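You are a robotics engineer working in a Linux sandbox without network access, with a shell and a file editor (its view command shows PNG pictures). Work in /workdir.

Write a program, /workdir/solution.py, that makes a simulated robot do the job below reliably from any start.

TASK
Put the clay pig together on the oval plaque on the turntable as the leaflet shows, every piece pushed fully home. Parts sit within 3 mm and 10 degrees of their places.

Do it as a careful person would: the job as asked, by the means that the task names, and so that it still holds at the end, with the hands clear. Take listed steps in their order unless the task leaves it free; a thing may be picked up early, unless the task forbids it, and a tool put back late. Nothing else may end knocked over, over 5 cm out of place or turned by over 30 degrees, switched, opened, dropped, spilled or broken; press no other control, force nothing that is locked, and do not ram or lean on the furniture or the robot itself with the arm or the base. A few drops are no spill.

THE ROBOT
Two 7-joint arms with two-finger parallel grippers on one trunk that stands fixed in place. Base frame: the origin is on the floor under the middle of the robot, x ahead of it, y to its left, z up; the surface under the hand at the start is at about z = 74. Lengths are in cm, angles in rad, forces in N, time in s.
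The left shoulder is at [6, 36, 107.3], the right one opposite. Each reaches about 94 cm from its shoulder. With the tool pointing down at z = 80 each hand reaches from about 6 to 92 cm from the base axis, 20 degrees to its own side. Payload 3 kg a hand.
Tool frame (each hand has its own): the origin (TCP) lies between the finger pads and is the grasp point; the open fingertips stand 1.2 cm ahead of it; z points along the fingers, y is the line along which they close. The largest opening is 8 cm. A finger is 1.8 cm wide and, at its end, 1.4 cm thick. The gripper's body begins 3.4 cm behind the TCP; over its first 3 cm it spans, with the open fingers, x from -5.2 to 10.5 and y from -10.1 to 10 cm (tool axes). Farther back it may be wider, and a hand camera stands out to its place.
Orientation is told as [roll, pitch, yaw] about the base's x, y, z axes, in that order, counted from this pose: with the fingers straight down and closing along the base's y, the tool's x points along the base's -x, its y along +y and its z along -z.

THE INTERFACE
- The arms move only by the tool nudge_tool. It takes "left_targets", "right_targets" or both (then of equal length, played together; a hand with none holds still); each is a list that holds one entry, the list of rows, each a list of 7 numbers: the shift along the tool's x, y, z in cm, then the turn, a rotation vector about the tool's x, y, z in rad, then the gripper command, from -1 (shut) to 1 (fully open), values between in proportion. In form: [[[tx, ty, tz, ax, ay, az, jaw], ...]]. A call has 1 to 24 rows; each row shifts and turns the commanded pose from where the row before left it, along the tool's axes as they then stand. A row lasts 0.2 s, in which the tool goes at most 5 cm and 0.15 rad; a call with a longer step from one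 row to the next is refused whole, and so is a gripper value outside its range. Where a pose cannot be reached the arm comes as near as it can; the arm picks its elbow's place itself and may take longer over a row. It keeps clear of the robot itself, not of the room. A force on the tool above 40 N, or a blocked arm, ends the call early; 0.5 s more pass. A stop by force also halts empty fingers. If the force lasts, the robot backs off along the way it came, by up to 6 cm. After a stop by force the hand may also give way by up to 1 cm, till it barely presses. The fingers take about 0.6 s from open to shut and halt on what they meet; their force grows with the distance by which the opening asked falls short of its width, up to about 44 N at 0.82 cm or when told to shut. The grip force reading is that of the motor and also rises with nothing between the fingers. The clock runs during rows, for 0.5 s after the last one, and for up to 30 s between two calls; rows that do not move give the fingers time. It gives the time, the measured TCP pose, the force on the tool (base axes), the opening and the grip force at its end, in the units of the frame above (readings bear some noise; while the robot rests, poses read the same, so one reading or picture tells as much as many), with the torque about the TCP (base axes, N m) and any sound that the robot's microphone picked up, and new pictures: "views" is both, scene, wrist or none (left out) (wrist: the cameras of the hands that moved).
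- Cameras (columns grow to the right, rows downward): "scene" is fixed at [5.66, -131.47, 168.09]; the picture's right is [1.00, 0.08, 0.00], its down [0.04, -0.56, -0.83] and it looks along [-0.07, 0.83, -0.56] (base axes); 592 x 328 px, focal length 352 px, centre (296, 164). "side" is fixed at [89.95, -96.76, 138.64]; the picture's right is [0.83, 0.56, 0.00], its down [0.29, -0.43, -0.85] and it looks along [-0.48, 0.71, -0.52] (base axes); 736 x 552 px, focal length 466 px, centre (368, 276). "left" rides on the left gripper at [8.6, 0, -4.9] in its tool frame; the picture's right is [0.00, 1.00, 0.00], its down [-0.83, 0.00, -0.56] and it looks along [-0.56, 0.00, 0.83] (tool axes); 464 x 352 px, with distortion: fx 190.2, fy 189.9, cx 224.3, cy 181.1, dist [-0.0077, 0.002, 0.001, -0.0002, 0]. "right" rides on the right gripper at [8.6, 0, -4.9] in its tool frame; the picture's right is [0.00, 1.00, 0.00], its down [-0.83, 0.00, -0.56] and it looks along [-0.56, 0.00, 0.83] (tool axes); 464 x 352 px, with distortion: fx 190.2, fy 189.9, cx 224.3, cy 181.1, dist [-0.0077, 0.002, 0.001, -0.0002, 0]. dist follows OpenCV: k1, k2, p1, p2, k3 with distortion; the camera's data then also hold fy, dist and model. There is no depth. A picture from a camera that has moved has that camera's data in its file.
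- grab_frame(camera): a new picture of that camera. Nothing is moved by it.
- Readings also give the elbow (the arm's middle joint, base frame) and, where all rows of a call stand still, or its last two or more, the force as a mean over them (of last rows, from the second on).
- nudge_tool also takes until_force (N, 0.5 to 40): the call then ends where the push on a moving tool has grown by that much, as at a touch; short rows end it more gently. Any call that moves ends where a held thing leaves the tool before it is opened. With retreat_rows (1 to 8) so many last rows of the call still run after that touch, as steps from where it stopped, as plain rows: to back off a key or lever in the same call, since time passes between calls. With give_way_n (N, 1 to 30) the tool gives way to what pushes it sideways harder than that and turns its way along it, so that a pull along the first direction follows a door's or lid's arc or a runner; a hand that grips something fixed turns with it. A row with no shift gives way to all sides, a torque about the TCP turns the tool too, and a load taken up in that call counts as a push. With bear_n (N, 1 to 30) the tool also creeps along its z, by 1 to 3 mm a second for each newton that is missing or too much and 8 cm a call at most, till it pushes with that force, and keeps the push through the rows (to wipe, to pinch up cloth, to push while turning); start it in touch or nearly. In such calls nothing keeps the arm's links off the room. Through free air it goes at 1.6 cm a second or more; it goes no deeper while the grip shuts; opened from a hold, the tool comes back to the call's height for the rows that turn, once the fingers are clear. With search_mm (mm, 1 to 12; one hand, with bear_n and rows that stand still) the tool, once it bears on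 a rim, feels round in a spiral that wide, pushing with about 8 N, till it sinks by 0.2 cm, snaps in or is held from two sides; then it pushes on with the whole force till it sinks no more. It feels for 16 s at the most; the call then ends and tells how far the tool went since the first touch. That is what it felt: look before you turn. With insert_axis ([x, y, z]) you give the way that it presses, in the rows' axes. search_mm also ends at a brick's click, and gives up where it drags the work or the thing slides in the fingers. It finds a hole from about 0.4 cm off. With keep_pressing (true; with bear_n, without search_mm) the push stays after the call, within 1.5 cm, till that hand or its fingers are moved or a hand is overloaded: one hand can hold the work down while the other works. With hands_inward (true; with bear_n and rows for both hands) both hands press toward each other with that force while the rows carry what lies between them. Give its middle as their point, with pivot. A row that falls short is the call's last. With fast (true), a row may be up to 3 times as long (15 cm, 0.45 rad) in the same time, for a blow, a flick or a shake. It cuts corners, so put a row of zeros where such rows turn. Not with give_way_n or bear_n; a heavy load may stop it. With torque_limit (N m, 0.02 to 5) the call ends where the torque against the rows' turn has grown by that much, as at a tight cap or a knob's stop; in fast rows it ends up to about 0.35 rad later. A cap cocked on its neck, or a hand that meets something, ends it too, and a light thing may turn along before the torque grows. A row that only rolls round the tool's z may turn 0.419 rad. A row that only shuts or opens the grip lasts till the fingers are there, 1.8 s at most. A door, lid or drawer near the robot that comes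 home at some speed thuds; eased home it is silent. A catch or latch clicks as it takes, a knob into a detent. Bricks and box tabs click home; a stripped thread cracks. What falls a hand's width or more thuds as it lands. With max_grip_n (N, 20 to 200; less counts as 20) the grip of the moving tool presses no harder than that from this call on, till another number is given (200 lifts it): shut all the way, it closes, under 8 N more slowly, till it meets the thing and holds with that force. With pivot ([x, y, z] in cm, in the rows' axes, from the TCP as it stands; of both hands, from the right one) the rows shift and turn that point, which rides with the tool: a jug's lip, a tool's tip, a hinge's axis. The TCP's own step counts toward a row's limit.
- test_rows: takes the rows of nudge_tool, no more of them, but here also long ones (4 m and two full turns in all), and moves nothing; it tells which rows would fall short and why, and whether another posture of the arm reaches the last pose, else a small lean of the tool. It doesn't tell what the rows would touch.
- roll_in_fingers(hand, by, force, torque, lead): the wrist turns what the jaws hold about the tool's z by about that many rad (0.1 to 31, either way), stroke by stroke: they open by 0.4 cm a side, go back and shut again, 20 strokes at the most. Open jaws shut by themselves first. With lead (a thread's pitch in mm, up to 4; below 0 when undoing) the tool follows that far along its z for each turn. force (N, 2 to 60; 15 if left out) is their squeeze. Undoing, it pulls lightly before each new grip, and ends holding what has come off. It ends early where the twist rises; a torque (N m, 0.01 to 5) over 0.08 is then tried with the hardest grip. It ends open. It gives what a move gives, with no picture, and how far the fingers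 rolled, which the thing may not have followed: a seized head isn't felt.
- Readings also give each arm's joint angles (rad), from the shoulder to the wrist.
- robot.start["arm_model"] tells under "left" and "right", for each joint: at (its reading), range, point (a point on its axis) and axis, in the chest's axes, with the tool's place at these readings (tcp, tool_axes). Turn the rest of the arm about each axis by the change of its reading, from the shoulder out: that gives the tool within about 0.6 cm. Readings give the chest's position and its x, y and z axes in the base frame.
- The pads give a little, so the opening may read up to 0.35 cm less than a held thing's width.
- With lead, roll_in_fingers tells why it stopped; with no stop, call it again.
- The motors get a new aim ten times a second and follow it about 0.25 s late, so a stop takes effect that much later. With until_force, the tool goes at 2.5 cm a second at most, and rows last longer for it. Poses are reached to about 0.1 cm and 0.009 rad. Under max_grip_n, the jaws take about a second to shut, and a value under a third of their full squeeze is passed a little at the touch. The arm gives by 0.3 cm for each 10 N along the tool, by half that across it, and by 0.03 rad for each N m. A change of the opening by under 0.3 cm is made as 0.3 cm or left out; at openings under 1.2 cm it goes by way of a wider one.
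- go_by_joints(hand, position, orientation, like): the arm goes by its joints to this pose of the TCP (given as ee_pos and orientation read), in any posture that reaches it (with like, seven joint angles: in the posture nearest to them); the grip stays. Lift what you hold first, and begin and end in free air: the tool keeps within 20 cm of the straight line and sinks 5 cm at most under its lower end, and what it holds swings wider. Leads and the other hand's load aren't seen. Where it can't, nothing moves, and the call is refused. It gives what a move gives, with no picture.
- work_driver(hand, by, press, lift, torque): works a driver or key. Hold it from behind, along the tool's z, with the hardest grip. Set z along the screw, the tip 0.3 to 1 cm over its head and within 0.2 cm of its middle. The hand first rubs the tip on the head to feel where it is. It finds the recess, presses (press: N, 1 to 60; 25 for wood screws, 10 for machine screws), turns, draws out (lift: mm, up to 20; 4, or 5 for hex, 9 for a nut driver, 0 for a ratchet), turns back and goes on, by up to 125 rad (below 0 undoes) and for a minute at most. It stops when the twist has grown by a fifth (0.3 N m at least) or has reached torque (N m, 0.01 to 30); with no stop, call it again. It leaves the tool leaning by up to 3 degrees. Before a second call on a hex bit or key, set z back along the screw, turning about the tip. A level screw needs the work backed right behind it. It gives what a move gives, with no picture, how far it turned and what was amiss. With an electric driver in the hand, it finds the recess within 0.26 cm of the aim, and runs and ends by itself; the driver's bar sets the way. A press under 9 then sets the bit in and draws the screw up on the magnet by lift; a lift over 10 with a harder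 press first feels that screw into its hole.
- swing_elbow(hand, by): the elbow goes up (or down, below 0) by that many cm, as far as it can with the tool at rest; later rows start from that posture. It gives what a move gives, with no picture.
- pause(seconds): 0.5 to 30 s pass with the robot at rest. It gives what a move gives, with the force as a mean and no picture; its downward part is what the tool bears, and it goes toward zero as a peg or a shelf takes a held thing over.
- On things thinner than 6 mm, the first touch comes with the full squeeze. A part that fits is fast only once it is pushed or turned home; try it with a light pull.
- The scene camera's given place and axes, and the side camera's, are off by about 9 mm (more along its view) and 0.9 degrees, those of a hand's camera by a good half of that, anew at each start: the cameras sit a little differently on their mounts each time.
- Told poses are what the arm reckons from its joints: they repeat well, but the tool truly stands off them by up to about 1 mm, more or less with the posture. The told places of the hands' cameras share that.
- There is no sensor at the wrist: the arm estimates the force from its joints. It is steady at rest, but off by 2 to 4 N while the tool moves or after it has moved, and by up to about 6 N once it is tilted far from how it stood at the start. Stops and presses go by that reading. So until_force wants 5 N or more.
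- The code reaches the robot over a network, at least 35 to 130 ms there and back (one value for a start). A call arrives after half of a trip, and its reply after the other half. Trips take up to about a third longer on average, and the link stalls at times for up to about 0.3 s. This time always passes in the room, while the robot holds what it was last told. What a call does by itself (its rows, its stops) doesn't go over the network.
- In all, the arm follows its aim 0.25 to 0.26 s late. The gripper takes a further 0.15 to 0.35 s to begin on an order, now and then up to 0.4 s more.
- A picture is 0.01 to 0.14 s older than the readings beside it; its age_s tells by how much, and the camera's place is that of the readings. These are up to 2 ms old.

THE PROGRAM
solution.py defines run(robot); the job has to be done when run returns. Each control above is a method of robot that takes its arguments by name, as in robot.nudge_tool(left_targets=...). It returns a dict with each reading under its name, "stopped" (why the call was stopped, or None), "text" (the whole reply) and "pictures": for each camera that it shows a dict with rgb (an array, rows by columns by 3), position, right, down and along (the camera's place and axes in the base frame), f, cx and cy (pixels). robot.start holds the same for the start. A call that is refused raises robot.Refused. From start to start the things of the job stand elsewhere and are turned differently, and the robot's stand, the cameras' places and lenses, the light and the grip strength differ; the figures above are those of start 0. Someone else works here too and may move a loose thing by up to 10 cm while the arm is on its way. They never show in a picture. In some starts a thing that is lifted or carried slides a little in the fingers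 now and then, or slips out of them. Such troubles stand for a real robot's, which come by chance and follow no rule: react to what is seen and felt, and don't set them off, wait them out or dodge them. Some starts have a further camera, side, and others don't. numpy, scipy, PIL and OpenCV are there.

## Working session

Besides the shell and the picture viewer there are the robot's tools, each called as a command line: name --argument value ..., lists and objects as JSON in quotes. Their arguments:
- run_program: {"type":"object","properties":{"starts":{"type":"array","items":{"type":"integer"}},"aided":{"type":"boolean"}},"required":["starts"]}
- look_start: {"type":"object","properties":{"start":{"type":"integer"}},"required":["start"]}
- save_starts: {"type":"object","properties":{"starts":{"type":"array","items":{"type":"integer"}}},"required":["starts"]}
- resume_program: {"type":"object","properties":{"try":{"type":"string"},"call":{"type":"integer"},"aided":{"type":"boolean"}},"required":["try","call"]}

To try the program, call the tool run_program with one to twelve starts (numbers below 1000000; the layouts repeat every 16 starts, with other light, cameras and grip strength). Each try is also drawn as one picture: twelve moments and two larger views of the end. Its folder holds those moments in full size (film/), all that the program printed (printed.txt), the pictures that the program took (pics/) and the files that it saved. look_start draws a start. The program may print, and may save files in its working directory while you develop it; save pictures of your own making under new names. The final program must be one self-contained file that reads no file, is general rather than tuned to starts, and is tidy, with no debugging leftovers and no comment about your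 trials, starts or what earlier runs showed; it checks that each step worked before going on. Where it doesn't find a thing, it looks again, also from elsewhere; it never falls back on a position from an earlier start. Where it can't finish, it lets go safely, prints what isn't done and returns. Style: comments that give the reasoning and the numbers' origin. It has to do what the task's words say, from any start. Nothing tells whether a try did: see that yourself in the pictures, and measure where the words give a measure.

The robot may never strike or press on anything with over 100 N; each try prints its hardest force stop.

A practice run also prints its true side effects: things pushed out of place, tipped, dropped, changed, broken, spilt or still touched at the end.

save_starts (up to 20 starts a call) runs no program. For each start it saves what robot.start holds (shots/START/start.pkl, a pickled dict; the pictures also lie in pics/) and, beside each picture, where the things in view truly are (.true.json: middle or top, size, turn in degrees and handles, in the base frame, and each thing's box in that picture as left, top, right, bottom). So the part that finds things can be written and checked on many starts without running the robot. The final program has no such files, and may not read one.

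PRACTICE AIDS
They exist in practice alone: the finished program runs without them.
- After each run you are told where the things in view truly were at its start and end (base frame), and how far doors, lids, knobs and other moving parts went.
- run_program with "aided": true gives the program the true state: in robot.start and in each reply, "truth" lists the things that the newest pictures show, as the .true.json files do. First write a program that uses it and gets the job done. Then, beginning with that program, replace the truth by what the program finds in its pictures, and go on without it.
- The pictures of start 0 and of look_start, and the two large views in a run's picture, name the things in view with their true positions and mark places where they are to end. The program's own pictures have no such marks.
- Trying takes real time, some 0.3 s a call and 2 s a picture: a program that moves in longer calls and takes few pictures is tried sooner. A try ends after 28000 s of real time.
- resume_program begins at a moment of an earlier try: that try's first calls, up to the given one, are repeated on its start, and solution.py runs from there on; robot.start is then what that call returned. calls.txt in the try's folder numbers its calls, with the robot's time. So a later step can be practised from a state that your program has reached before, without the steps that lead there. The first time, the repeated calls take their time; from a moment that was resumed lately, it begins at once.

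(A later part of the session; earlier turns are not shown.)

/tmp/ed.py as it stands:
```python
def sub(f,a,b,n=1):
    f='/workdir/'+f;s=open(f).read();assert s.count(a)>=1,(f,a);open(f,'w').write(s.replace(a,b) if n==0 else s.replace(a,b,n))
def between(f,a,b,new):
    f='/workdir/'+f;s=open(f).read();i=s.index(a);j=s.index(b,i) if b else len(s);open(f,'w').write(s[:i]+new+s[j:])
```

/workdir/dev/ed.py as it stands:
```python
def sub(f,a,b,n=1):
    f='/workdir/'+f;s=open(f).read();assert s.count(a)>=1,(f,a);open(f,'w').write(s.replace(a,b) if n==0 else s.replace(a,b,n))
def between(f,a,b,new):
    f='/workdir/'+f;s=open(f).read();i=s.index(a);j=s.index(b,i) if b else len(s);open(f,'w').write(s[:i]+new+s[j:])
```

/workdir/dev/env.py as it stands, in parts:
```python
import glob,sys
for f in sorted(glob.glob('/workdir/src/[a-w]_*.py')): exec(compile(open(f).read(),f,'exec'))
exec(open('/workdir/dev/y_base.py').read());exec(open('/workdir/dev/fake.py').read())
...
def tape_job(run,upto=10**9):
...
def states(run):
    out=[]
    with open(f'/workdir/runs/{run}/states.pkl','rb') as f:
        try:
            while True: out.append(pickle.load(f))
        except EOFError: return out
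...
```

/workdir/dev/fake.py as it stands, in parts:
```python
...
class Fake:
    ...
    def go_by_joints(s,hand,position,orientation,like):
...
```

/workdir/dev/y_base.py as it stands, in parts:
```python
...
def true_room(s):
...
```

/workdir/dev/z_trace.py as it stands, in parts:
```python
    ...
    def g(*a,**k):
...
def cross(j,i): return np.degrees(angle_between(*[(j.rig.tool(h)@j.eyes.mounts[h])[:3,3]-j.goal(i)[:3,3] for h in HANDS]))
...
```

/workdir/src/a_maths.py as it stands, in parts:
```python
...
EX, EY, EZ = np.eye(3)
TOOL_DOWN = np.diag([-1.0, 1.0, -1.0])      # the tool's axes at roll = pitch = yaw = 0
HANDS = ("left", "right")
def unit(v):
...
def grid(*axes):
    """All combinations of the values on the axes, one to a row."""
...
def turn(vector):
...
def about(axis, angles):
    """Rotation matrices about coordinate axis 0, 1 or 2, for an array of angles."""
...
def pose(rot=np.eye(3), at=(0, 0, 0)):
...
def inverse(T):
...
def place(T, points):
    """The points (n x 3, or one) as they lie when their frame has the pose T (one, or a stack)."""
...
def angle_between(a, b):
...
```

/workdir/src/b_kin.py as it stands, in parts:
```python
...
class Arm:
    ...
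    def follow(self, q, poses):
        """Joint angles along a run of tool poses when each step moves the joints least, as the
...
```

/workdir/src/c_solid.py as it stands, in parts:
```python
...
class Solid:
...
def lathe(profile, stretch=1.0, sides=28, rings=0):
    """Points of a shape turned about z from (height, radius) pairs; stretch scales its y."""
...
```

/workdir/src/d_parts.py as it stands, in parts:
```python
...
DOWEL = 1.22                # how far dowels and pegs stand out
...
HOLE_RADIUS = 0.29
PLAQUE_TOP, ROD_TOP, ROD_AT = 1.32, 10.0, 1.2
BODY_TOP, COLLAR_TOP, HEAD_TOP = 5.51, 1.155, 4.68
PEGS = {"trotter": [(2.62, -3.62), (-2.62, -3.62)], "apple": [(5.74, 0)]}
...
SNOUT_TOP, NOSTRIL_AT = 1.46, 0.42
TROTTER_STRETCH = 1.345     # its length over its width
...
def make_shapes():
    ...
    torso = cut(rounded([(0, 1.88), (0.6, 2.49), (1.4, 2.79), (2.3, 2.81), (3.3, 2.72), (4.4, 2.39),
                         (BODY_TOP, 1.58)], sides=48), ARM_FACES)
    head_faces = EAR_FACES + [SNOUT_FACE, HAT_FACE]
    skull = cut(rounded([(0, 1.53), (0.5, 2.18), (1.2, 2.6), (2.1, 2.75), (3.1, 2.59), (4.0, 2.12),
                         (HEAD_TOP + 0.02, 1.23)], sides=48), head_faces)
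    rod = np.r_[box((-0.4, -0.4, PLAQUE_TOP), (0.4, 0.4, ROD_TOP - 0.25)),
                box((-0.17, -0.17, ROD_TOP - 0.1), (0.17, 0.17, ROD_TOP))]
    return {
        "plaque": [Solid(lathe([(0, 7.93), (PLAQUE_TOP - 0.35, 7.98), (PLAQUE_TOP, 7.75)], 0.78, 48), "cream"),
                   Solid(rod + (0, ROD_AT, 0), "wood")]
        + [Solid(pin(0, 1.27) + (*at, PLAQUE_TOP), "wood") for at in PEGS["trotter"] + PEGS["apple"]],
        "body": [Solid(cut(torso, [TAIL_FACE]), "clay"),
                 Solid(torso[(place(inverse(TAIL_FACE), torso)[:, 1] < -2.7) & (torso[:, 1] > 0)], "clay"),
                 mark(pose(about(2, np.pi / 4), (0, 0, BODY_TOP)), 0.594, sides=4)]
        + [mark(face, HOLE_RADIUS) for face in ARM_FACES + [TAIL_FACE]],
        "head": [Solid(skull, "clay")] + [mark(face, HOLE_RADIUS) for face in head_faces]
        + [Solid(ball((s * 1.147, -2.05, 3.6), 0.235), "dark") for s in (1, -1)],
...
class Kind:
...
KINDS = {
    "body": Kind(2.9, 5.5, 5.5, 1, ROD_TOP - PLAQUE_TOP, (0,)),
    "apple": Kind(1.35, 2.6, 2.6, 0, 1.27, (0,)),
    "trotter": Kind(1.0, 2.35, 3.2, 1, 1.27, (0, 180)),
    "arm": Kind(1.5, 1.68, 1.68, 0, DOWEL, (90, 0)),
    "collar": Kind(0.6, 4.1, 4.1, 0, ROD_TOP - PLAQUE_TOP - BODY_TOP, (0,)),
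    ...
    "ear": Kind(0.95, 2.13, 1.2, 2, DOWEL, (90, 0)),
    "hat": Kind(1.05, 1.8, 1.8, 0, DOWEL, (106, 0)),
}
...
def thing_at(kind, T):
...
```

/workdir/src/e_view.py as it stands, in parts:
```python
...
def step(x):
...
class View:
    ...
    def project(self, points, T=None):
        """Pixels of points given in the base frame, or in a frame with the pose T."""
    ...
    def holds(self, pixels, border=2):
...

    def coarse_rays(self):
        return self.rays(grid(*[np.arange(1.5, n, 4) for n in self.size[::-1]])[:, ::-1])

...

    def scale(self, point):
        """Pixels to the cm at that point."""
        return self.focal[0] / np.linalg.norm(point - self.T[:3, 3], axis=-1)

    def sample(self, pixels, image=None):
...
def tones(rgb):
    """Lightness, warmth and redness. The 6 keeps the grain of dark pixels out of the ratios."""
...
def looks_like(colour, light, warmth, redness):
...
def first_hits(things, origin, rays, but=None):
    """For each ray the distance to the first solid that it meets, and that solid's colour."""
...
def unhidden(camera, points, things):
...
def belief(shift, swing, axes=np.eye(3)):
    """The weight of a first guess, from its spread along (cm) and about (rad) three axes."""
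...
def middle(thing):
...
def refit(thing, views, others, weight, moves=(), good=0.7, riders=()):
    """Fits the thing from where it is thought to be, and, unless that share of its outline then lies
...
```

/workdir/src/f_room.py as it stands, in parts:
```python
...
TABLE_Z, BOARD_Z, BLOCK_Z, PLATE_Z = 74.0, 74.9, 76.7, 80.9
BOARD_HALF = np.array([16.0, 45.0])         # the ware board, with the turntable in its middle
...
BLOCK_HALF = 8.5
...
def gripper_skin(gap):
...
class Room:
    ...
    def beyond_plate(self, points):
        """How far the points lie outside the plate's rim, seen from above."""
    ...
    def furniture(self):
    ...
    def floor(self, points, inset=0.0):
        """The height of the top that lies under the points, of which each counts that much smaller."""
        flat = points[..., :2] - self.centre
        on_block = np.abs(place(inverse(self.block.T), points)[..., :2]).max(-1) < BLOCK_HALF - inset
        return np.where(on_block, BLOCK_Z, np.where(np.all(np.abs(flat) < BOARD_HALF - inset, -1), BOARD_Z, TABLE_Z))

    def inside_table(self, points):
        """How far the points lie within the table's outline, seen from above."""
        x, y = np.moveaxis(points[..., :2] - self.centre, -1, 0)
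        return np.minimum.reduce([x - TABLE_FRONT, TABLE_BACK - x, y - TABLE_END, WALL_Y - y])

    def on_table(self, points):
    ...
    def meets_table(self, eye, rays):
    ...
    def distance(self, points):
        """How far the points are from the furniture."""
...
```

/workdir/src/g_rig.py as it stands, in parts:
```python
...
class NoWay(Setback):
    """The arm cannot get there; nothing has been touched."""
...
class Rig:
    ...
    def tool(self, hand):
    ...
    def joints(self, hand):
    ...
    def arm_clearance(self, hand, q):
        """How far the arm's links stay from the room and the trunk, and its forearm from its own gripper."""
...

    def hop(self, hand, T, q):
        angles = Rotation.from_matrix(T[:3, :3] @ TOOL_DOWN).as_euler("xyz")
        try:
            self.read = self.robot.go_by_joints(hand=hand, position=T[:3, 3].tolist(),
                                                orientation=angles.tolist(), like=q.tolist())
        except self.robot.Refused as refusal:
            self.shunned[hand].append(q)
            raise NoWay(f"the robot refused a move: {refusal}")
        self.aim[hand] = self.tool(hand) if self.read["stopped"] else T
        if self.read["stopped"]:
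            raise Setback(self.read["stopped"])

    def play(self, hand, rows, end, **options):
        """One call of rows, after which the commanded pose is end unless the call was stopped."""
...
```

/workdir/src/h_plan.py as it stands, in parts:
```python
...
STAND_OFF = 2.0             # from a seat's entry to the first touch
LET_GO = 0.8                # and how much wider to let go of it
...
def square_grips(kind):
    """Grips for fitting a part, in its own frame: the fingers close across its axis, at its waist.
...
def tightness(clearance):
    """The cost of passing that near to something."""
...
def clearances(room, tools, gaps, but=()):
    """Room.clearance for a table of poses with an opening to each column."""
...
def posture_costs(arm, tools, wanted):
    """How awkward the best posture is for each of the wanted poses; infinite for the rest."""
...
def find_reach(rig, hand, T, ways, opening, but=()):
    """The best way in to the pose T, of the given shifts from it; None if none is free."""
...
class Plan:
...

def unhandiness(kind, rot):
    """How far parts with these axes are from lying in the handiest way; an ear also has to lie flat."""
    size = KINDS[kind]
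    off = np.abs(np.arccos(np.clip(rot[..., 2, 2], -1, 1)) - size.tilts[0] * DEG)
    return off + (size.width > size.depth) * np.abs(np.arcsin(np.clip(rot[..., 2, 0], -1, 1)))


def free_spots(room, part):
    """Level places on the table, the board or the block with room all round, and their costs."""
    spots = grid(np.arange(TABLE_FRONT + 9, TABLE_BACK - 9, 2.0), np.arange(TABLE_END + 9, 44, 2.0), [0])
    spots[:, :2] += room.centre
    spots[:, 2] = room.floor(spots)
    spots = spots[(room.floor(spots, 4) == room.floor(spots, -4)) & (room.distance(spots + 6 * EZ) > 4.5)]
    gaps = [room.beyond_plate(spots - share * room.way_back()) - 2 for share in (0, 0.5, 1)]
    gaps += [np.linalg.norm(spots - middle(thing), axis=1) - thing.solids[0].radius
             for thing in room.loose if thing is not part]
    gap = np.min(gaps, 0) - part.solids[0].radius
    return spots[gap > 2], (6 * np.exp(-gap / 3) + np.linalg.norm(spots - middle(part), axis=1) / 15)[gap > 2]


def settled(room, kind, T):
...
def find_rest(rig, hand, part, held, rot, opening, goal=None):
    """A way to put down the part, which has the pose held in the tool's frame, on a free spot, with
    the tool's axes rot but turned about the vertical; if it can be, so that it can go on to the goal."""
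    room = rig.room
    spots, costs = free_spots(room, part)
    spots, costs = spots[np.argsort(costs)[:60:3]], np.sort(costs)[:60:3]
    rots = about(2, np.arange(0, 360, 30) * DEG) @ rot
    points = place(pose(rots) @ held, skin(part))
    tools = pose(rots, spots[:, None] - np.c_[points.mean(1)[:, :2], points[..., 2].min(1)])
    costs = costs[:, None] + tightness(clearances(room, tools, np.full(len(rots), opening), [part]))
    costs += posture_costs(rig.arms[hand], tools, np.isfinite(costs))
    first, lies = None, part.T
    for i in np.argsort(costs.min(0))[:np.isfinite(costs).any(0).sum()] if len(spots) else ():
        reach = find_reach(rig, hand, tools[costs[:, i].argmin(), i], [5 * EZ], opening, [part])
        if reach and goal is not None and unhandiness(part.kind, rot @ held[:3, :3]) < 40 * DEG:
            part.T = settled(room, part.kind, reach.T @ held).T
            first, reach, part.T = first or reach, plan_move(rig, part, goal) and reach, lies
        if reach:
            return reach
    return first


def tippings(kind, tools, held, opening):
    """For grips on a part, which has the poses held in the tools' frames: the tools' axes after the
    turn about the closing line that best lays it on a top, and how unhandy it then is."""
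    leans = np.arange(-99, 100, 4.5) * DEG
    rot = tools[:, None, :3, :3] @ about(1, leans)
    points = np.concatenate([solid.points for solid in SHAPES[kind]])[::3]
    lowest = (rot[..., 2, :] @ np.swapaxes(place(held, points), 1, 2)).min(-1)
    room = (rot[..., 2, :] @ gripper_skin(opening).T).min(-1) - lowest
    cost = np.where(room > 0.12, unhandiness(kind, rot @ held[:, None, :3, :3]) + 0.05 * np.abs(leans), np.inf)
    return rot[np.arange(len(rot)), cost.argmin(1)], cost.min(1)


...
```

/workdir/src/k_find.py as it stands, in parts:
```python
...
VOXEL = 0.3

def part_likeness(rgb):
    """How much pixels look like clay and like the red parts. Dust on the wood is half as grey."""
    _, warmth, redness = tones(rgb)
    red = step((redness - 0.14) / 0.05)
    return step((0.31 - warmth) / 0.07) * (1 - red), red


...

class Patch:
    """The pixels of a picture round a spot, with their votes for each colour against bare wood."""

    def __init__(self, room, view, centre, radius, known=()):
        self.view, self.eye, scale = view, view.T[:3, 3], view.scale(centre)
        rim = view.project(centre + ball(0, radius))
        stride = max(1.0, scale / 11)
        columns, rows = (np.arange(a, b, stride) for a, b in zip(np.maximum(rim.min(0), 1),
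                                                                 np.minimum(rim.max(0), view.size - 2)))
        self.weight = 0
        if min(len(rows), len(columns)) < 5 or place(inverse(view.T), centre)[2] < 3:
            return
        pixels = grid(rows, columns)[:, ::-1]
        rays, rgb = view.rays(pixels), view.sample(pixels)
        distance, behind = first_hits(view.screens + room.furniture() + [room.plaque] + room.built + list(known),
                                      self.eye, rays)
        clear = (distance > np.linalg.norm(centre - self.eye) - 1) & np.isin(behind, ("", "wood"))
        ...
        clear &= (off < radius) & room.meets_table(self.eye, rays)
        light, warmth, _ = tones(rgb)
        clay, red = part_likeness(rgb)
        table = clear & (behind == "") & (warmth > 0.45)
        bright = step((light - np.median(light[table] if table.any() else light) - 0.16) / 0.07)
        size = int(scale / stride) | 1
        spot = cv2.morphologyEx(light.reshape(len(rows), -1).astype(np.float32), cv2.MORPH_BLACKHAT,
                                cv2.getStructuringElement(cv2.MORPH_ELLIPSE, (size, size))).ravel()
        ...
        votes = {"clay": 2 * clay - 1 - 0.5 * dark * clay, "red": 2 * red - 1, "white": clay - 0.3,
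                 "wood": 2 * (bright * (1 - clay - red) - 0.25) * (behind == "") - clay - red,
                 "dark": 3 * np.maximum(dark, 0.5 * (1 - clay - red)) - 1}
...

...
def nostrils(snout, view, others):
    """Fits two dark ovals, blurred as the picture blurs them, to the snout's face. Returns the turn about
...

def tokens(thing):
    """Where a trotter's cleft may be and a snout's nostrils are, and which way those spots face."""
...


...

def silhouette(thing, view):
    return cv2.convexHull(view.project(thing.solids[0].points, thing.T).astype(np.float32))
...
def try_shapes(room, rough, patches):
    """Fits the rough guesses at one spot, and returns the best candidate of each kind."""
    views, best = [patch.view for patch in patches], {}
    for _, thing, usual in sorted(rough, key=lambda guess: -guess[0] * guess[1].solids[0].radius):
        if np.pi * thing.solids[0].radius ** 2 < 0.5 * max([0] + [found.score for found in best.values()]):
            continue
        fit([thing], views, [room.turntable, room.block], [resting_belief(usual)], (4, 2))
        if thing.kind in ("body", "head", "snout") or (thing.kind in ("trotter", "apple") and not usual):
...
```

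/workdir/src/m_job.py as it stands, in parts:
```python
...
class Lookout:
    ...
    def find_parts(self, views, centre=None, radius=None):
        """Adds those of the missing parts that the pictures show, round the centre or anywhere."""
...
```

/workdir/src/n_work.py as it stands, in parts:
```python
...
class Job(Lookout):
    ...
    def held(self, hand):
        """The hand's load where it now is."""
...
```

View /workdir/v/a.png

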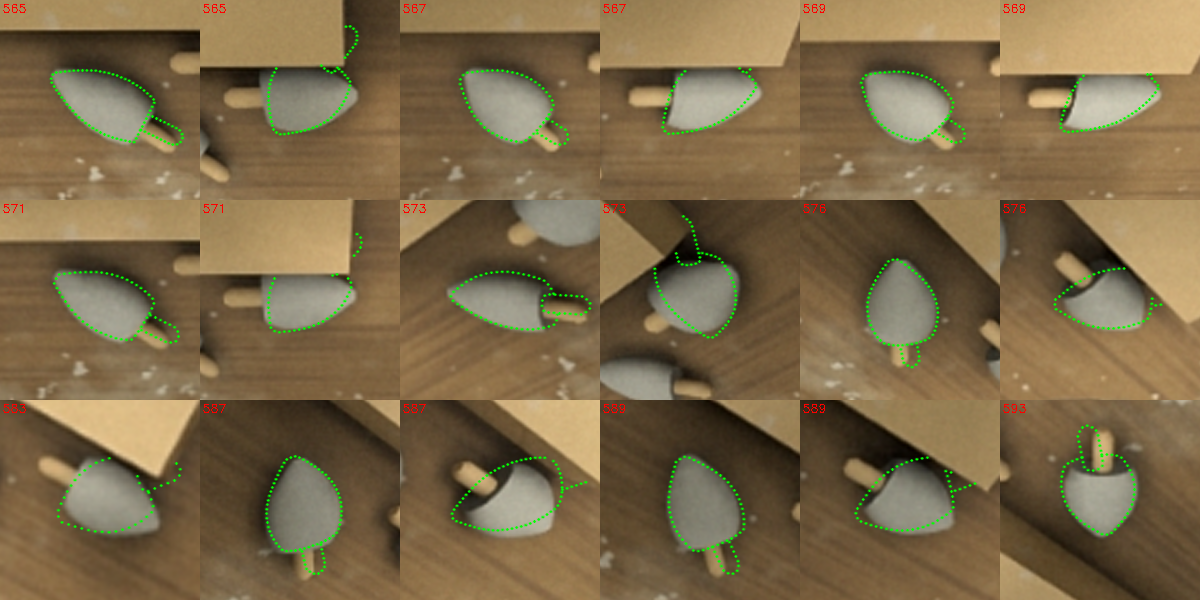

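```bash
cd /workdir; cat > dev/shares.py <<'E'
import re,sys,glob,collections,numpy as np
D=collections.defaultdict(list)
for pat in sys.argv[1:]:
  for d in sorted(glob.glob(f'/workdir/runs/{pat}')):
    got=[];n=0
    for l in open(d+'/log.txt'):
        w=l.split()
        if l[0]=='#': n=int(w[0][1:]);got=[]
        if w and w[0]=='refit': got.append((w[1],float(w[2]),int(w[3]),w[4]))
        if w and w[0]=='load' and got:
            k=got[-1][0];g=[x for x in got if x[0]==k];D[k,g[0][3]].append((max(x[1] for x in g),g[0][2],f'{d[-10:]}#{n}'));got=[]
for k in sorted(D):
    v=sorted(D[k]);print(k,len(v),np.percentile([x[0] for x in v],[5,25,50,90]).round(2),' '.join(f'{a:.2f}/{b}:{c[1:3]}{c[9:]}' for a,b,c in v[:4]))
E
python3 dev/shares.py '018*'
```

```text
('apple', 'v1') 6 [0.69 0.74 0.76 0.77] 0.68/78:187#88 0.73/71:182#89 0.76/63:181#108 0.76/68:180#85
('apple', 'v2') 25 [0.68 0.71 0.75 0.81] 0.67/88:182#102 0.68/84:182#105 0.68/97:180#98 0.68/113:184#96
('arm', 'v1') 19 [0.29 0.42 0.63 0.72] 0.09/33:184#298 0.31/36:183#328 0.33/53:184#340 0.42/29:182#359
('arm', 'v2') 76 [0.14 0.41 0.57 0.72] 0.11/13:181#366 0.11/27:181#324 0.13/26:181#321 0.13/32:181#318
('body', 'v1') 6 [0.71 0.74 0.74 0.76] 0.70/184:183#55 0.74/171:187#55 0.74/179:182#52 0.74/217:184#47
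('body', 'v2') 25 [0.5  0.57 0.62 0.68] 0.42/252:184#62 0.50/251:181#90 0.51/252:180#66 0.53/249:187#70
('collar', 'v1') 7 [0.26 0.73 0.78 0.83] 0.06/103:184#438 0.72/122:184#521 0.74/123:183#428 0.78/125:187#388
('collar', 'v2') 24 [0.65 0.69 0.76 0.82] 0.59/163:183#433 0.65/162:182#407 0.66/158:182#411 0.68/123:183#443
('ear', 'v1') 16 [0.58 0.65 0.68 0.72] 0.58/52:183#648 0.58/80:181#621 0.63/52:187#634 0.64/64:187#614
('ear', 'v2') 58 [0.3  0.45 0.55 0.66] 0.12/3:181#583 0.27/7:181#634 0.28/6:181#574 0.30/2:181#580
('hat', 'v1') 6 [0.68 0.72 0.73 0.76] 0.66/64:184#323 0.72/78:181#660 0.73/66:187#754 0.73/83:184#321
('hat', 'v2') 17 [0.74 0.75 0.76 0.82] 0.73/109:181#665 0.74/76:183#700 0.74/114:187#759 0.75/96:187#766
('head', 'v1') 6 [0.68 0.69 0.71 0.76] 0.68/106:181#477 0.69/174:187#490 0.70/194:184#613 0.72/195:182#543
('head', 'v2') 25 [0.68 0.7  0.73 0.78] 0.66/246:180#594 0.68/247:180#597 0.68/264:184#619 0.69/171:181#495
('snout', 'v1') 8 [0.51 0.62 0.66 0.78] 0.45/75:180#644 0.61/70:180#622 0.63/83:187#526 0.64/84:183#538
('snout', 'v2') 34 [0.56 0.67 0.68 0.77] 0.35/85:180#650 0.55/108:182#598 0.57/119:183#544 0.63/116:181#527
('tail', 'v1') 12 [0.21 0.46 0.58 0.69] 0.19/54:187#426 0.22/54:187#424 0.39/72:182#443 0.49/31:187#449
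('tail', 'v2') 35 [0.39 0.5  0.57 0.68] 0.34/10:183#482 0.35/10:183#485 0.41/14:183#479 0.44/34:187#469
('trotter', 'v1') 33 [0.35 0.55 0.66 0.77] 0.30/56:182#169 0.30/64:181#188 0.39/70:187#166 0.43/58:181#213
('trotter', 'v2') 48 [0.44 0.52 0.65 0.77] 0.38/31:187#261 0.38/89:183#170 0.42/60:181#270 0.48/75:181#267
```

```bash
cd /workdir; export OPENBLAS_NUM_THREADS=1; cat > /tmp/p.py <<'E'
exec(open('/workdir/dev/ed.py').read())
# --- rig
between('src/g_rig.py','    def hop(self, hand, T, q):','        self.aim[hand] = self.tool(hand) if self.read["stopped"] else T','''    def hop(self, hand, T, q):
        """One move by the joints; in two halves if the robot refuses it, as it may a wide turn."""
        angles, start = Rotation.from_matrix(T[:3, :3] @ TOOL_DOWN).as_euler("xyz"), self.joints(hand)
        try:
            self.read = self.robot.go_by_joints(hand=hand, position=T[:3, 3].tolist(),
                                                orientation=angles.tolist(), like=q.tolist())
        except self.robot.Refused as refusal:
            if np.abs(q - start).max() < 0.3:
                self.shunned[hand].append(q)
                raise NoWay(f"the robot refused a move: {refusal}")
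            self.hop(hand, self.arms[hand].tool((start + q) / 2), (start + q) / 2)
            return self.hop(hand, T, q)
''')
# --- parts
sub('src/d_parts.py','"hat": Kind(1.05,','"hat": Kind(0.6,')
sub('src/d_parts.py','PLAQUE_TOP, ROD_TOP, ROD_AT = 1.32, 10.0, 1.2','PLAQUE_TOP, ROD_TOP, ROD_AT = 1.32, 10.0, 1.2\nPLAQUE_RADII = np.array([7.98, 6.22])')
sub('src/d_parts.py','''Solid(lathe([(0, 7.93), (PLAQUE_TOP - 0.35, 7.98), (PLAQUE_TOP, 7.75)], 0.78, 48), "cream"),''','''Solid(lathe([(0, 0.994), (PLAQUE_TOP - 0.35, 1), (PLAQUE_TOP, 0.971)], sides=48)
                         * np.r_[PLAQUE_RADII, 1], "cream"),''')
# --- room
between('src/f_room.py','        flat = points[..., :2] - self.centre\n        on_block','\n    def inside_table','''        raised = points[..., 2] > PLATE_Z - 0.6
        on_plaque = np.linalg.norm(place(inverse(self.plaque.T), points)[..., :2] / (PLAQUE_RADII - inset), axis=-1) < 1
        on_block = np.abs(place(inverse(self.block.T), points)[..., :2]).max(-1) < BLOCK_HALF - inset
        on_board = np.all(np.abs(points[..., :2] - self.centre) < BOARD_HALF - inset, -1)
        return np.select([raised & on_plaque, raised & (self.beyond_plate(points) < -inset), on_block, on_board],
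                         [PLATE_Z + PLAQUE_TOP, PLATE_Z, BLOCK_Z, BOARD_Z], TABLE_Z)
''')
# --- plan
sub('src/h_plan.py','''    gap = np.min(gaps, 0) - part.solids[0].radius
    return spots[gap > 2], (6 * np.exp(-gap / 3) + np.linalg.norm(spots - middle(part), axis=1) / 15)[gap > 2]''','''    gap = np.min(gaps, 0) - part.solids[0].radius
    costs = 6 * np.exp(-gap / 3) + np.linalg.norm(spots - middle(part), axis=1) / 15
    costs += 1.5 * (spots[:, 2] == BLOCK_Z) * (KINDS[part.kind].stroke == DOWEL)    # a dowel does not show on the block
    return spots[gap > 2], costs[gap > 2]''')
sub('src/h_plan.py','''    tools = pose(rots, spots[:, None] - np.c_[points.mean(1)[:, :2], points[..., 2].min(1)])''','''    lowest = np.minimum(points[..., 2].min(1), (gripper_skin(opening) @ rot[2]).min() - 0.12)
    tools = pose(rots, spots[:, None] - np.c_[points.mean(1)[:, :2], lowest])''')
sub('src/h_plan.py','''    room = (rot[..., 2, :] @ gripper_skin(opening).T).min(-1) - lowest
    cost = np.where(room > 0.12, unhandiness(kind, rot @ held[:, None, :3, :3]) + 0.05 * np.abs(leans), np.inf)
''','''    drop = lowest - (rot[..., 2, :] @ gripper_skin(opening).T).min(-1) + 0.12      # where the hand lands first
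    cost = unhandiness(kind, rot @ held[:, None, :3, :3]) + 0.05 * np.abs(leans) + (drop > 0) * (1.5 + 5 * drop)
''')
sub('src/h_plan.py','def unhandiness(kind, rot):','''def plan_twist(rig, part, angle):
    """A grip on a seated part from which the hand can turn it by that angle about its axis, or None.
    The plan's second reach is where the turn ends."""
    grips, widths, costs = square_grips(part.kind)
    tools = part.T @ pose(about(2, np.linspace(0, angle, 4)))[:, None, None] @ grips
    for stage in tools:
        costs = costs + tightness(clearances(rig.room, stage, widths + LET_GO, [part])) / 2
    options = []
    for hand in HANDS:
        total = costs + posture_costs(rig.arms[hand], tools[0], np.isfinite(costs))
        options += [(total[s, a], hand, s, a) for s, a in np.argwhere(np.isfinite(total))]
    for cost, hand, s, a in sorted(options)[:30]:
        reaches = [find_reach(rig, hand, T, [(DOWEL + STAND_OFF) * part.T[:3, 2]], widths[a] + LET_GO, [part])
                   for T in tools[[0, -1], s, a]]
        run = rig.arms[hand].follow(reaches[0].run[-1], tools[:, s, a]) if all(reaches) else None
        if run is not None and rig.arm_clearance(hand, run).min() > 0:
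            return Plan(hand, part, *reaches, widths[a], cost)
    return None


def unhandiness(kind, rot):''')
# --- find
between('src/k_find.py','def tokens(thing):','def silhouette','''def read_nostrils(snout, views, others):
    """Turns the snout to its nostrils. Tells whether they show; None if its face is in no picture."""
    readings = [reading for reading in (nostrils(snout, view, others) for view in views) if reading]
    votes = [np.exp(2j * roll) / doubt ** 2 for roll, doubt, dark in readings if dark > 0.3]    # they are 0.5 to 1.4 dark
    snout.T = snout.T @ pose(about(2, np.angle(sum(votes)) / 2))
    return bool(votes) if readings else None


def read_cleft(trotter, views, others):
    """Turns the trotter to its cleft, a dark line under 1 mm wide up the middle of one end. Tells whether
    either end shows."""
    points, normals = tokens(trotter)
    x, z = grid(np.arange(-10, 11) * 0.05, np.linspace(0.75, 1.45, 8)).T
    y, votes = TROTTER_STRETCH * np.sqrt((1.225 - 0.4 * (z - 0.95) ** 2) ** 2 - x ** 2), []
    for view in views:
        plain = ((np.sum(unit(view.T[:3, 3] - points) * normals, 1) > 0.5) & (view.scale(points) > 7.5)
                 & view.holds(view.project(points), 8) & unhidden(view.T, points, view.screens + others))
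        for end in np.array([-1, 1])[plain]:
            across = tones(view.sample(view.project(np.c_[x, end * y, z], trotter.T)))[0].reshape(21, -1).mean(1)
            dip = np.max(np.minimum(across[:-8], across[8:]) - across[4:-4])
            votes.append(-end * np.clip(dip - 0.17, -0.12, 0.25))      # it is 0.3 to 0.8 deep, shading under 0.1
    trotter.T = trotter.T @ pose(about(2, np.pi * (sum(votes) < 0)))
    return bool(votes)


def tokens(thing):
    """Where a trotter's cleft may be and a snout's nostrils are, and which way those spots face."""
    points, normals = ([(0, -1.65, 1.1), (0, 1.65, 1.1)], [-EY, EY]) if thing.kind == "trotter" else ([1.5 * EZ], [EZ])
    return place(thing.T, points), np.array(normals) @ thing.T[:3, :3].T


def read_tokens(thing, views, others):
    """The outline does not tell how a trotter or a snout is turned, nor always which end of a snout is
    which. Turns them to their marks, and tells whether the pictures show these."""
    if thing.kind == "trotter":
        return read_cleft(thing, views, others)
    shown = read_nostrils(thing, views, others)
    if not shown:
        reverse = thing_at("snout", thing.T @ pose(about(0, np.pi), SNOUT_TOP * EZ))
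        shown_there = read_nostrils(reverse, views, others)
        if shown_there or (shown is False and shown_there is None and dowel_shows(reverse, thing, views, others)):
            thing.T, shown = reverse.T, shown_there
    return bool(shown)


def dowel_shows(first, second, views, others):
    """Whether the first of two poses of a part explains the pictures' edges better."""
    shares = [refit(thing_at(thing.kind, thing.T), views, others, belief(0.05, 0.03))[0] for thing in (first, second)]
    return shares[0] > shares[1]


''')
E
python3 /tmp/p.py
```

```text
(no output)
```

```bash
cd /workdir; export OPENBLAS_NUM_THREADS=1; cat dev/bench.py dev/mk_bench.py; cat > /tmp/p.py <<'E'
exec(open('/workdir/dev/ed.py').read())
between('src/k_find.py','def part_likeness','class Patch:','''def part_likeness(rgb, ground):
    """How much pixels look like clay and like the red parts. Dust on the wood is half as grey. Plate and
    plaque are as grey as the clay, but lighter: ground tells how light, where they lie behind."""
    light, warmth, redness = tones(rgb)
    red = step((redness - 0.14) / 0.05)
    return step((0.31 - warmth) / 0.07) * step((ground - light - 0.15) / 0.06) * (1 - red), red


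def backdrop(room, view, pixels, known, raised):
    """For each pixel: how far the sight is free, or zero if a part would not stand out there; the colour
    of the thing behind; and its lightness if it is the plate's or plaque's top and raised parts are sought."""
    eye, rays = view.T[:3, 3], view.rays(pixels)
    far, behind = first_hits(view.screens + room.furniture() + [room.plaque] + room.built + list(known), eye, rays)
    far, ground = np.minimum(far, 200), np.full(len(rays), 9.0)
    plain = np.isin(behind, ("", "wood")) & room.meets_table(eye, rays)
    for colour, height in (("white", PLATE_Z), ("cream", PLATE_Z + PLAQUE_TOP)):
        top = (behind == colour) & (np.abs(eye[2] + far * rays[:, 2] - height) < 0.1)
        if raised and top.any():
            ground[top], plain[top] = np.percentile(tones(view.sample(pixels[top]))[0], 65), True
    return far * plain, behind, ground


def carve(room, views, low, high, known=()):
    """For each voxel of the box between the corners how surely it is clay and how surely red."""
    axes = [np.arange(a, b, VOXEL) for a, b in zip(low, high)]
    points = grid(*axes).astype(np.float32)
    alive = np.flatnonzero(room.on_table(points) & (room.distance(points) > -0.3))
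    sums = np.zeros((len(points), 4), np.float32)           # clay, red, weight, and pictures
    for view in views:
        sight, _, ground = backdrop(room, view, view.coarse_pixels(), known, low[2] > BLOCK_Z)
        maps = np.dstack([*part_likeness(view.rgb, view.spread_least(ground)), view.spread_least(sight)])
        pixels, far = view.project(points[alive]), np.linalg.norm(points[alive] - view.T[:3, 3], axis=1)
        clay, red, free = view.sample(pixels, maps.astype(np.float32)).T
        seen = view.holds(pixels) & (free > far)
        sums[alive] += np.c_[clay, red, np.ones(len(far)), far / 25] * (seen * 25 / far)[:, None]
        alive = alive[sums[alive, 2] - sums[alive, :2].sum(1) < 0.9 + 0.3 * sums[alive, 2]]
    share = np.zeros((len(points), 2), np.float32)
    share[alive] = sums[alive, :2] / np.maximum(sums[alive, 2:3], 0.8) * (sums[alive, 3:] > 1.5)
    return share.reshape(*map(len, axes), 2)


''')
between('src/k_find.py','        distance, behind = first_hits(view.screens + room.furniture() + [room.plaque] + room.built + list(known),\n','        table = clear','''        sight, behind, ground = backdrop(room, view, pixels, known, centre[2] > PLATE_Z)
        off = np.linalg.norm(np.cross(centre - self.eye, rays), axis=1)
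        clear = (sight > np.linalg.norm(centre - self.eye) - 1) & (off < radius)
        light, warmth, _ = tones(rgb)
        clay, red = part_likeness(rgb, ground)
''')
sub('src/k_find.py','''"wood": 2 * (bright * (1 - clay - red) - 0.25) * (behind == "") - clay - red,''','''"wood": 2 * (dowel - 0.25) * (behind != "wood") - clay - red,''')
sub('src/k_find.py','''        size = int(scale / stride) | 1
''','''        dowel = np.where(behind == "", bright * (1 - clay - red), looks_like("wood", light, warmth, redness))
        size = int(scale / stride) | 1
''')
sub('src/k_find.py','light, warmth, _ = tones(rgb)\n        clay, red = part_likeness(rgb, ground)','light, warmth, redness = tones(rgb)\n        clay, red = part_likeness(rgb, ground)')
between('src/e_view.py','    def coarse_rays(self):','    def scale(self, point):','''    def coarse_pixels(self):
        return grid(*[np.arange(1.5, n, 4) for n in self.size[::-1]])[:, ::-1]

    def spread_least(self, values):
        """Values at the coarse pixels as a picture, in which each pixel gets the least of those round it."""
        coarse = values.reshape(-1, len(np.arange(1.5, self.size[0], 4))).astype(np.float32)
        return cv2.resize(cv2.erode(coarse, np.ones((3, 3))), tuple(self.size))

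    def covered(self, things):
        """A mask of the pixels that the things and the fingers fill, with a margin."""
        hit = first_hits(self.screens + list(things), self.T[:3, 3], self.rays(self.coarse_pixels()))[0]
        return self.spread_least(np.isinf(hit)) < 0.2

''')
sub('src/k_find.py','''    views, best = [patch.view for patch in patches], {}
''','''    views, best, others = [patch.view for patch in patches], {}, [room.turntable, room.block, room.plaque] + room.built
''')
sub('src/k_find.py','views, [room.turntable, room.block], [resting','views, others, [resting',0)
E
cp -r src /tmp/src_before_plate; (timeout 550 python3 dev/bench.py > /tmp/b0.txt 2>&1; tail -12 /tmp/b0.txt | cut -c1-250); python3 /tmp/p.py
```

```text
exec(open('/workdir/dev/env.py').read())
import collections,copy,re
B=pickle.load(open('/tmp/bench.pkl','rb'))
def bench(verbose=False,kinds=None):
    R=collections.defaultdict(list);w=Wrap(Fake(0));job=Job(Rig(w))
    for o in B:
        i=o['i']
        if kinds and STEPS[i][0] not in kinds: continue
        thaw(job,copy.deepcopy(o['state']));rig=job.rig;hand=[h for h in HANDS if rig.load[h]][0];line=''
        for k,(m,read,V,tr) in enumerate(o['seq']):
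            rig.read=read;w.truth=tr;W=[]
            for v in V:
                v=copy.copy(v);v.rgb=v.rgb.astype(np.float32);v.screens=gripper_at(v.tool,rig.gap(v.hand),'palm')+gripper_at(rig.tool(other(v.hand)),rig.gap(other(v.hand)));W.append(v)
            it=iter(W);job.eyes.take=lambda h:next(it)
            goal,off=job.gauge(hand,i,[v.hand for v in W],1 if k==0 else .4);part=job.held(hand)
            t=true_off(j=job,part=part,i=i)
            if not t: continue
            G=job.goal(i);zc={'body':2.75,'apple':1.45,'trotter':1.1,'arm':.92,'collar':.58,'tail':.5,'head':2.35,'snout':.13,'ear':.75,'hat':1.02}[part.kind]
            mine=(place(inverse(G)@goal@off,zc*EZ)-zc*EZ)*10;true=np.array(re.findall(r'-?\d+\.?\d*',t)[:3],float);e=mine-true
            line+=f' {e.round(1)}'
            if k==1 and job.pig_share[0]>.35: R[part.kind].append(e)
        if verbose: print(o['run'][-6:],o['seq'][0][0],STEPS[i][0],f'{np.degrees(angle_between(*[v.T[:3,3]-middle(part) for v in W])):.0f}' if len(W)>1 else '-',line)
    A=np.concatenate(list(R.values()))
    print(' '.join(f'{k}:{np.sqrt(np.mean(np.array(v)[:,:2]**2)*2):.1f}/{np.linalg.norm(np.array(v)[:,:2],axis=1).max():.1f}' for k,v in R.items()),f'| all {np.sqrt(np.mean(A[:,:2]**2)*2):.2f} z {np.sqrt(np.mean(A[:,2]**2)):.2f}')
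if __name__=='__main__': bench('-v' in sys.argv)
exec(open('/workdir/dev/collect.py').read())
out=[]
for run in sys.argv[1:]:
    adv=[s[0] for s in states(run) if s[1]=='advance'];last=None
    for m,i,job,V in gauges(run):
        a=max(x for x in adv if x<=m)
        if a!=last: out.append(dict(run=run,i=i,state=freeze(job),seq=[]));last=a
        if len(out[-1]['seq'])<3: out[-1]['seq'].append((m,job.rig.read,V,job.rig.robot.truth))
for o in out:
    for m,read,V,tr in o['seq']:
        for v in V: v.rgb=v.rgb.astype(np.float16);v.screens=[];v.truth=None
pickle.dump(out,open('/tmp/bench.pkl','wb'));print(len(out))
Traceback (most recent call last):
  File "/workdir/dev/bench.py", line 25, in <module>
    if __name__=='__main__': bench('-v' in sys.argv)
                             ~~~~~^^^^^^^^^^^^^^^^^^
  File "/workdir/dev/bench.py", line 21, in bench
    if k==1 and job.pig_share[0]>.35: R[part.kind].append(e)
                ^^^^^^^^^^^^^
AttributeError: 'Job' object has no attribute 'pig_share'
```

```bash
cd /workdir; export OPENBLAS_NUM_THREADS=1; cat > dev/t_survey.py <<'E'
# recognition on the first survey of recorded runs, against the start's true parts
import os
src=open('/workdir/dev/env.py').read()
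exec(src.replace('/workdir/src/',os.environ.get('SRC','/workdir/src/')))
tot=0
for pat in sys.argv[1:]:
  for d in sorted(glob.glob(f'/workdir/runs/{pat}')):
    run=d.split('/')[-1];s=int(run.split('start')[1]);upto=states(run)[0][0]+1 if os.path.exists(d+'/states.pkl') else 10**9
    so=sys.stdout;sys.stdout=open('/dev/null','w');job,V=tape_job(run,upto);sys.stdout=so;c=time.process_time()
    job.find_parts(V);T=true_room(s).loose;bad=[]
    for t in T:
        m=[p for p in job.room.loose if p.kind==t.kind and np.linalg.norm(middle(p)-middle(t))<.8]
        a=np.degrees(angle_between(m[0].T[:3,2],t.T[:3,2])) if m else None
        if a is None or (a>25 and not(t.kind=='collar' and a>155)): bad.append(f"{t.kind}:{'miss' if a is None else round(a)}")
    tot+=len(bad);print(run[:3]+run[9:],f'{time.process_time()-c:.0f}s',len(job.room.loose),*bad,end=' | ')
print('BAD',tot)
E
(SRC=/tmp/src_before_plate/ timeout 560 python3 dev/t_survey.py '01[58]*' '016_start[568]' '017_start9' > /tmp/b0.txt 2>&1 &); timeout 560 python3 dev/t_survey.py '01[58]*' '016_start[568]' '017_start9' 2>&1 | tail -5; sleep 15; tail -5 /tmp/b0.txt
```

```text
01532 16s 13 | 01534 19s 13 ear:141 | 01535 18s 13 trotter:83 | 01536 18s 13 | 01539 14s 13 | 01543 18s 13 ear:147 | 0180 16s 13 ear:139 | 0181 18s 13 trotter:57 | 0182 16s 13 | 0183 15s 13 trotter:73 | 0184 19s 13 snout:90 | 0187 15s 13 ear:156 | 0165 17s 13 ear:144 | 0166 19s 13 apple:97 | 0168 20s 13 ear:143 | 0179 22s 13 trotter:80 | BAD 12
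01532 16s 13 | 01534 17s 13 ear:130 ear:miss tail:miss | 01535 15s 13 trotter:90 | 01536 19s 13 | 01539 12s 13 | 01543 17s 13 ear:153 | 0180 16s 13 ear:139 | 0181 17s 13 trotter:58 | 0182 15s 13 | 0183 15s 13 trotter:90 | 0184 18s 13 | 0187 13s 13 | 0165 16s 13 ear:144 | 0166 18s 13 apple:97 | 0168 16s 13 | 0179 21s 13 trotter:71 | BAD 11
```

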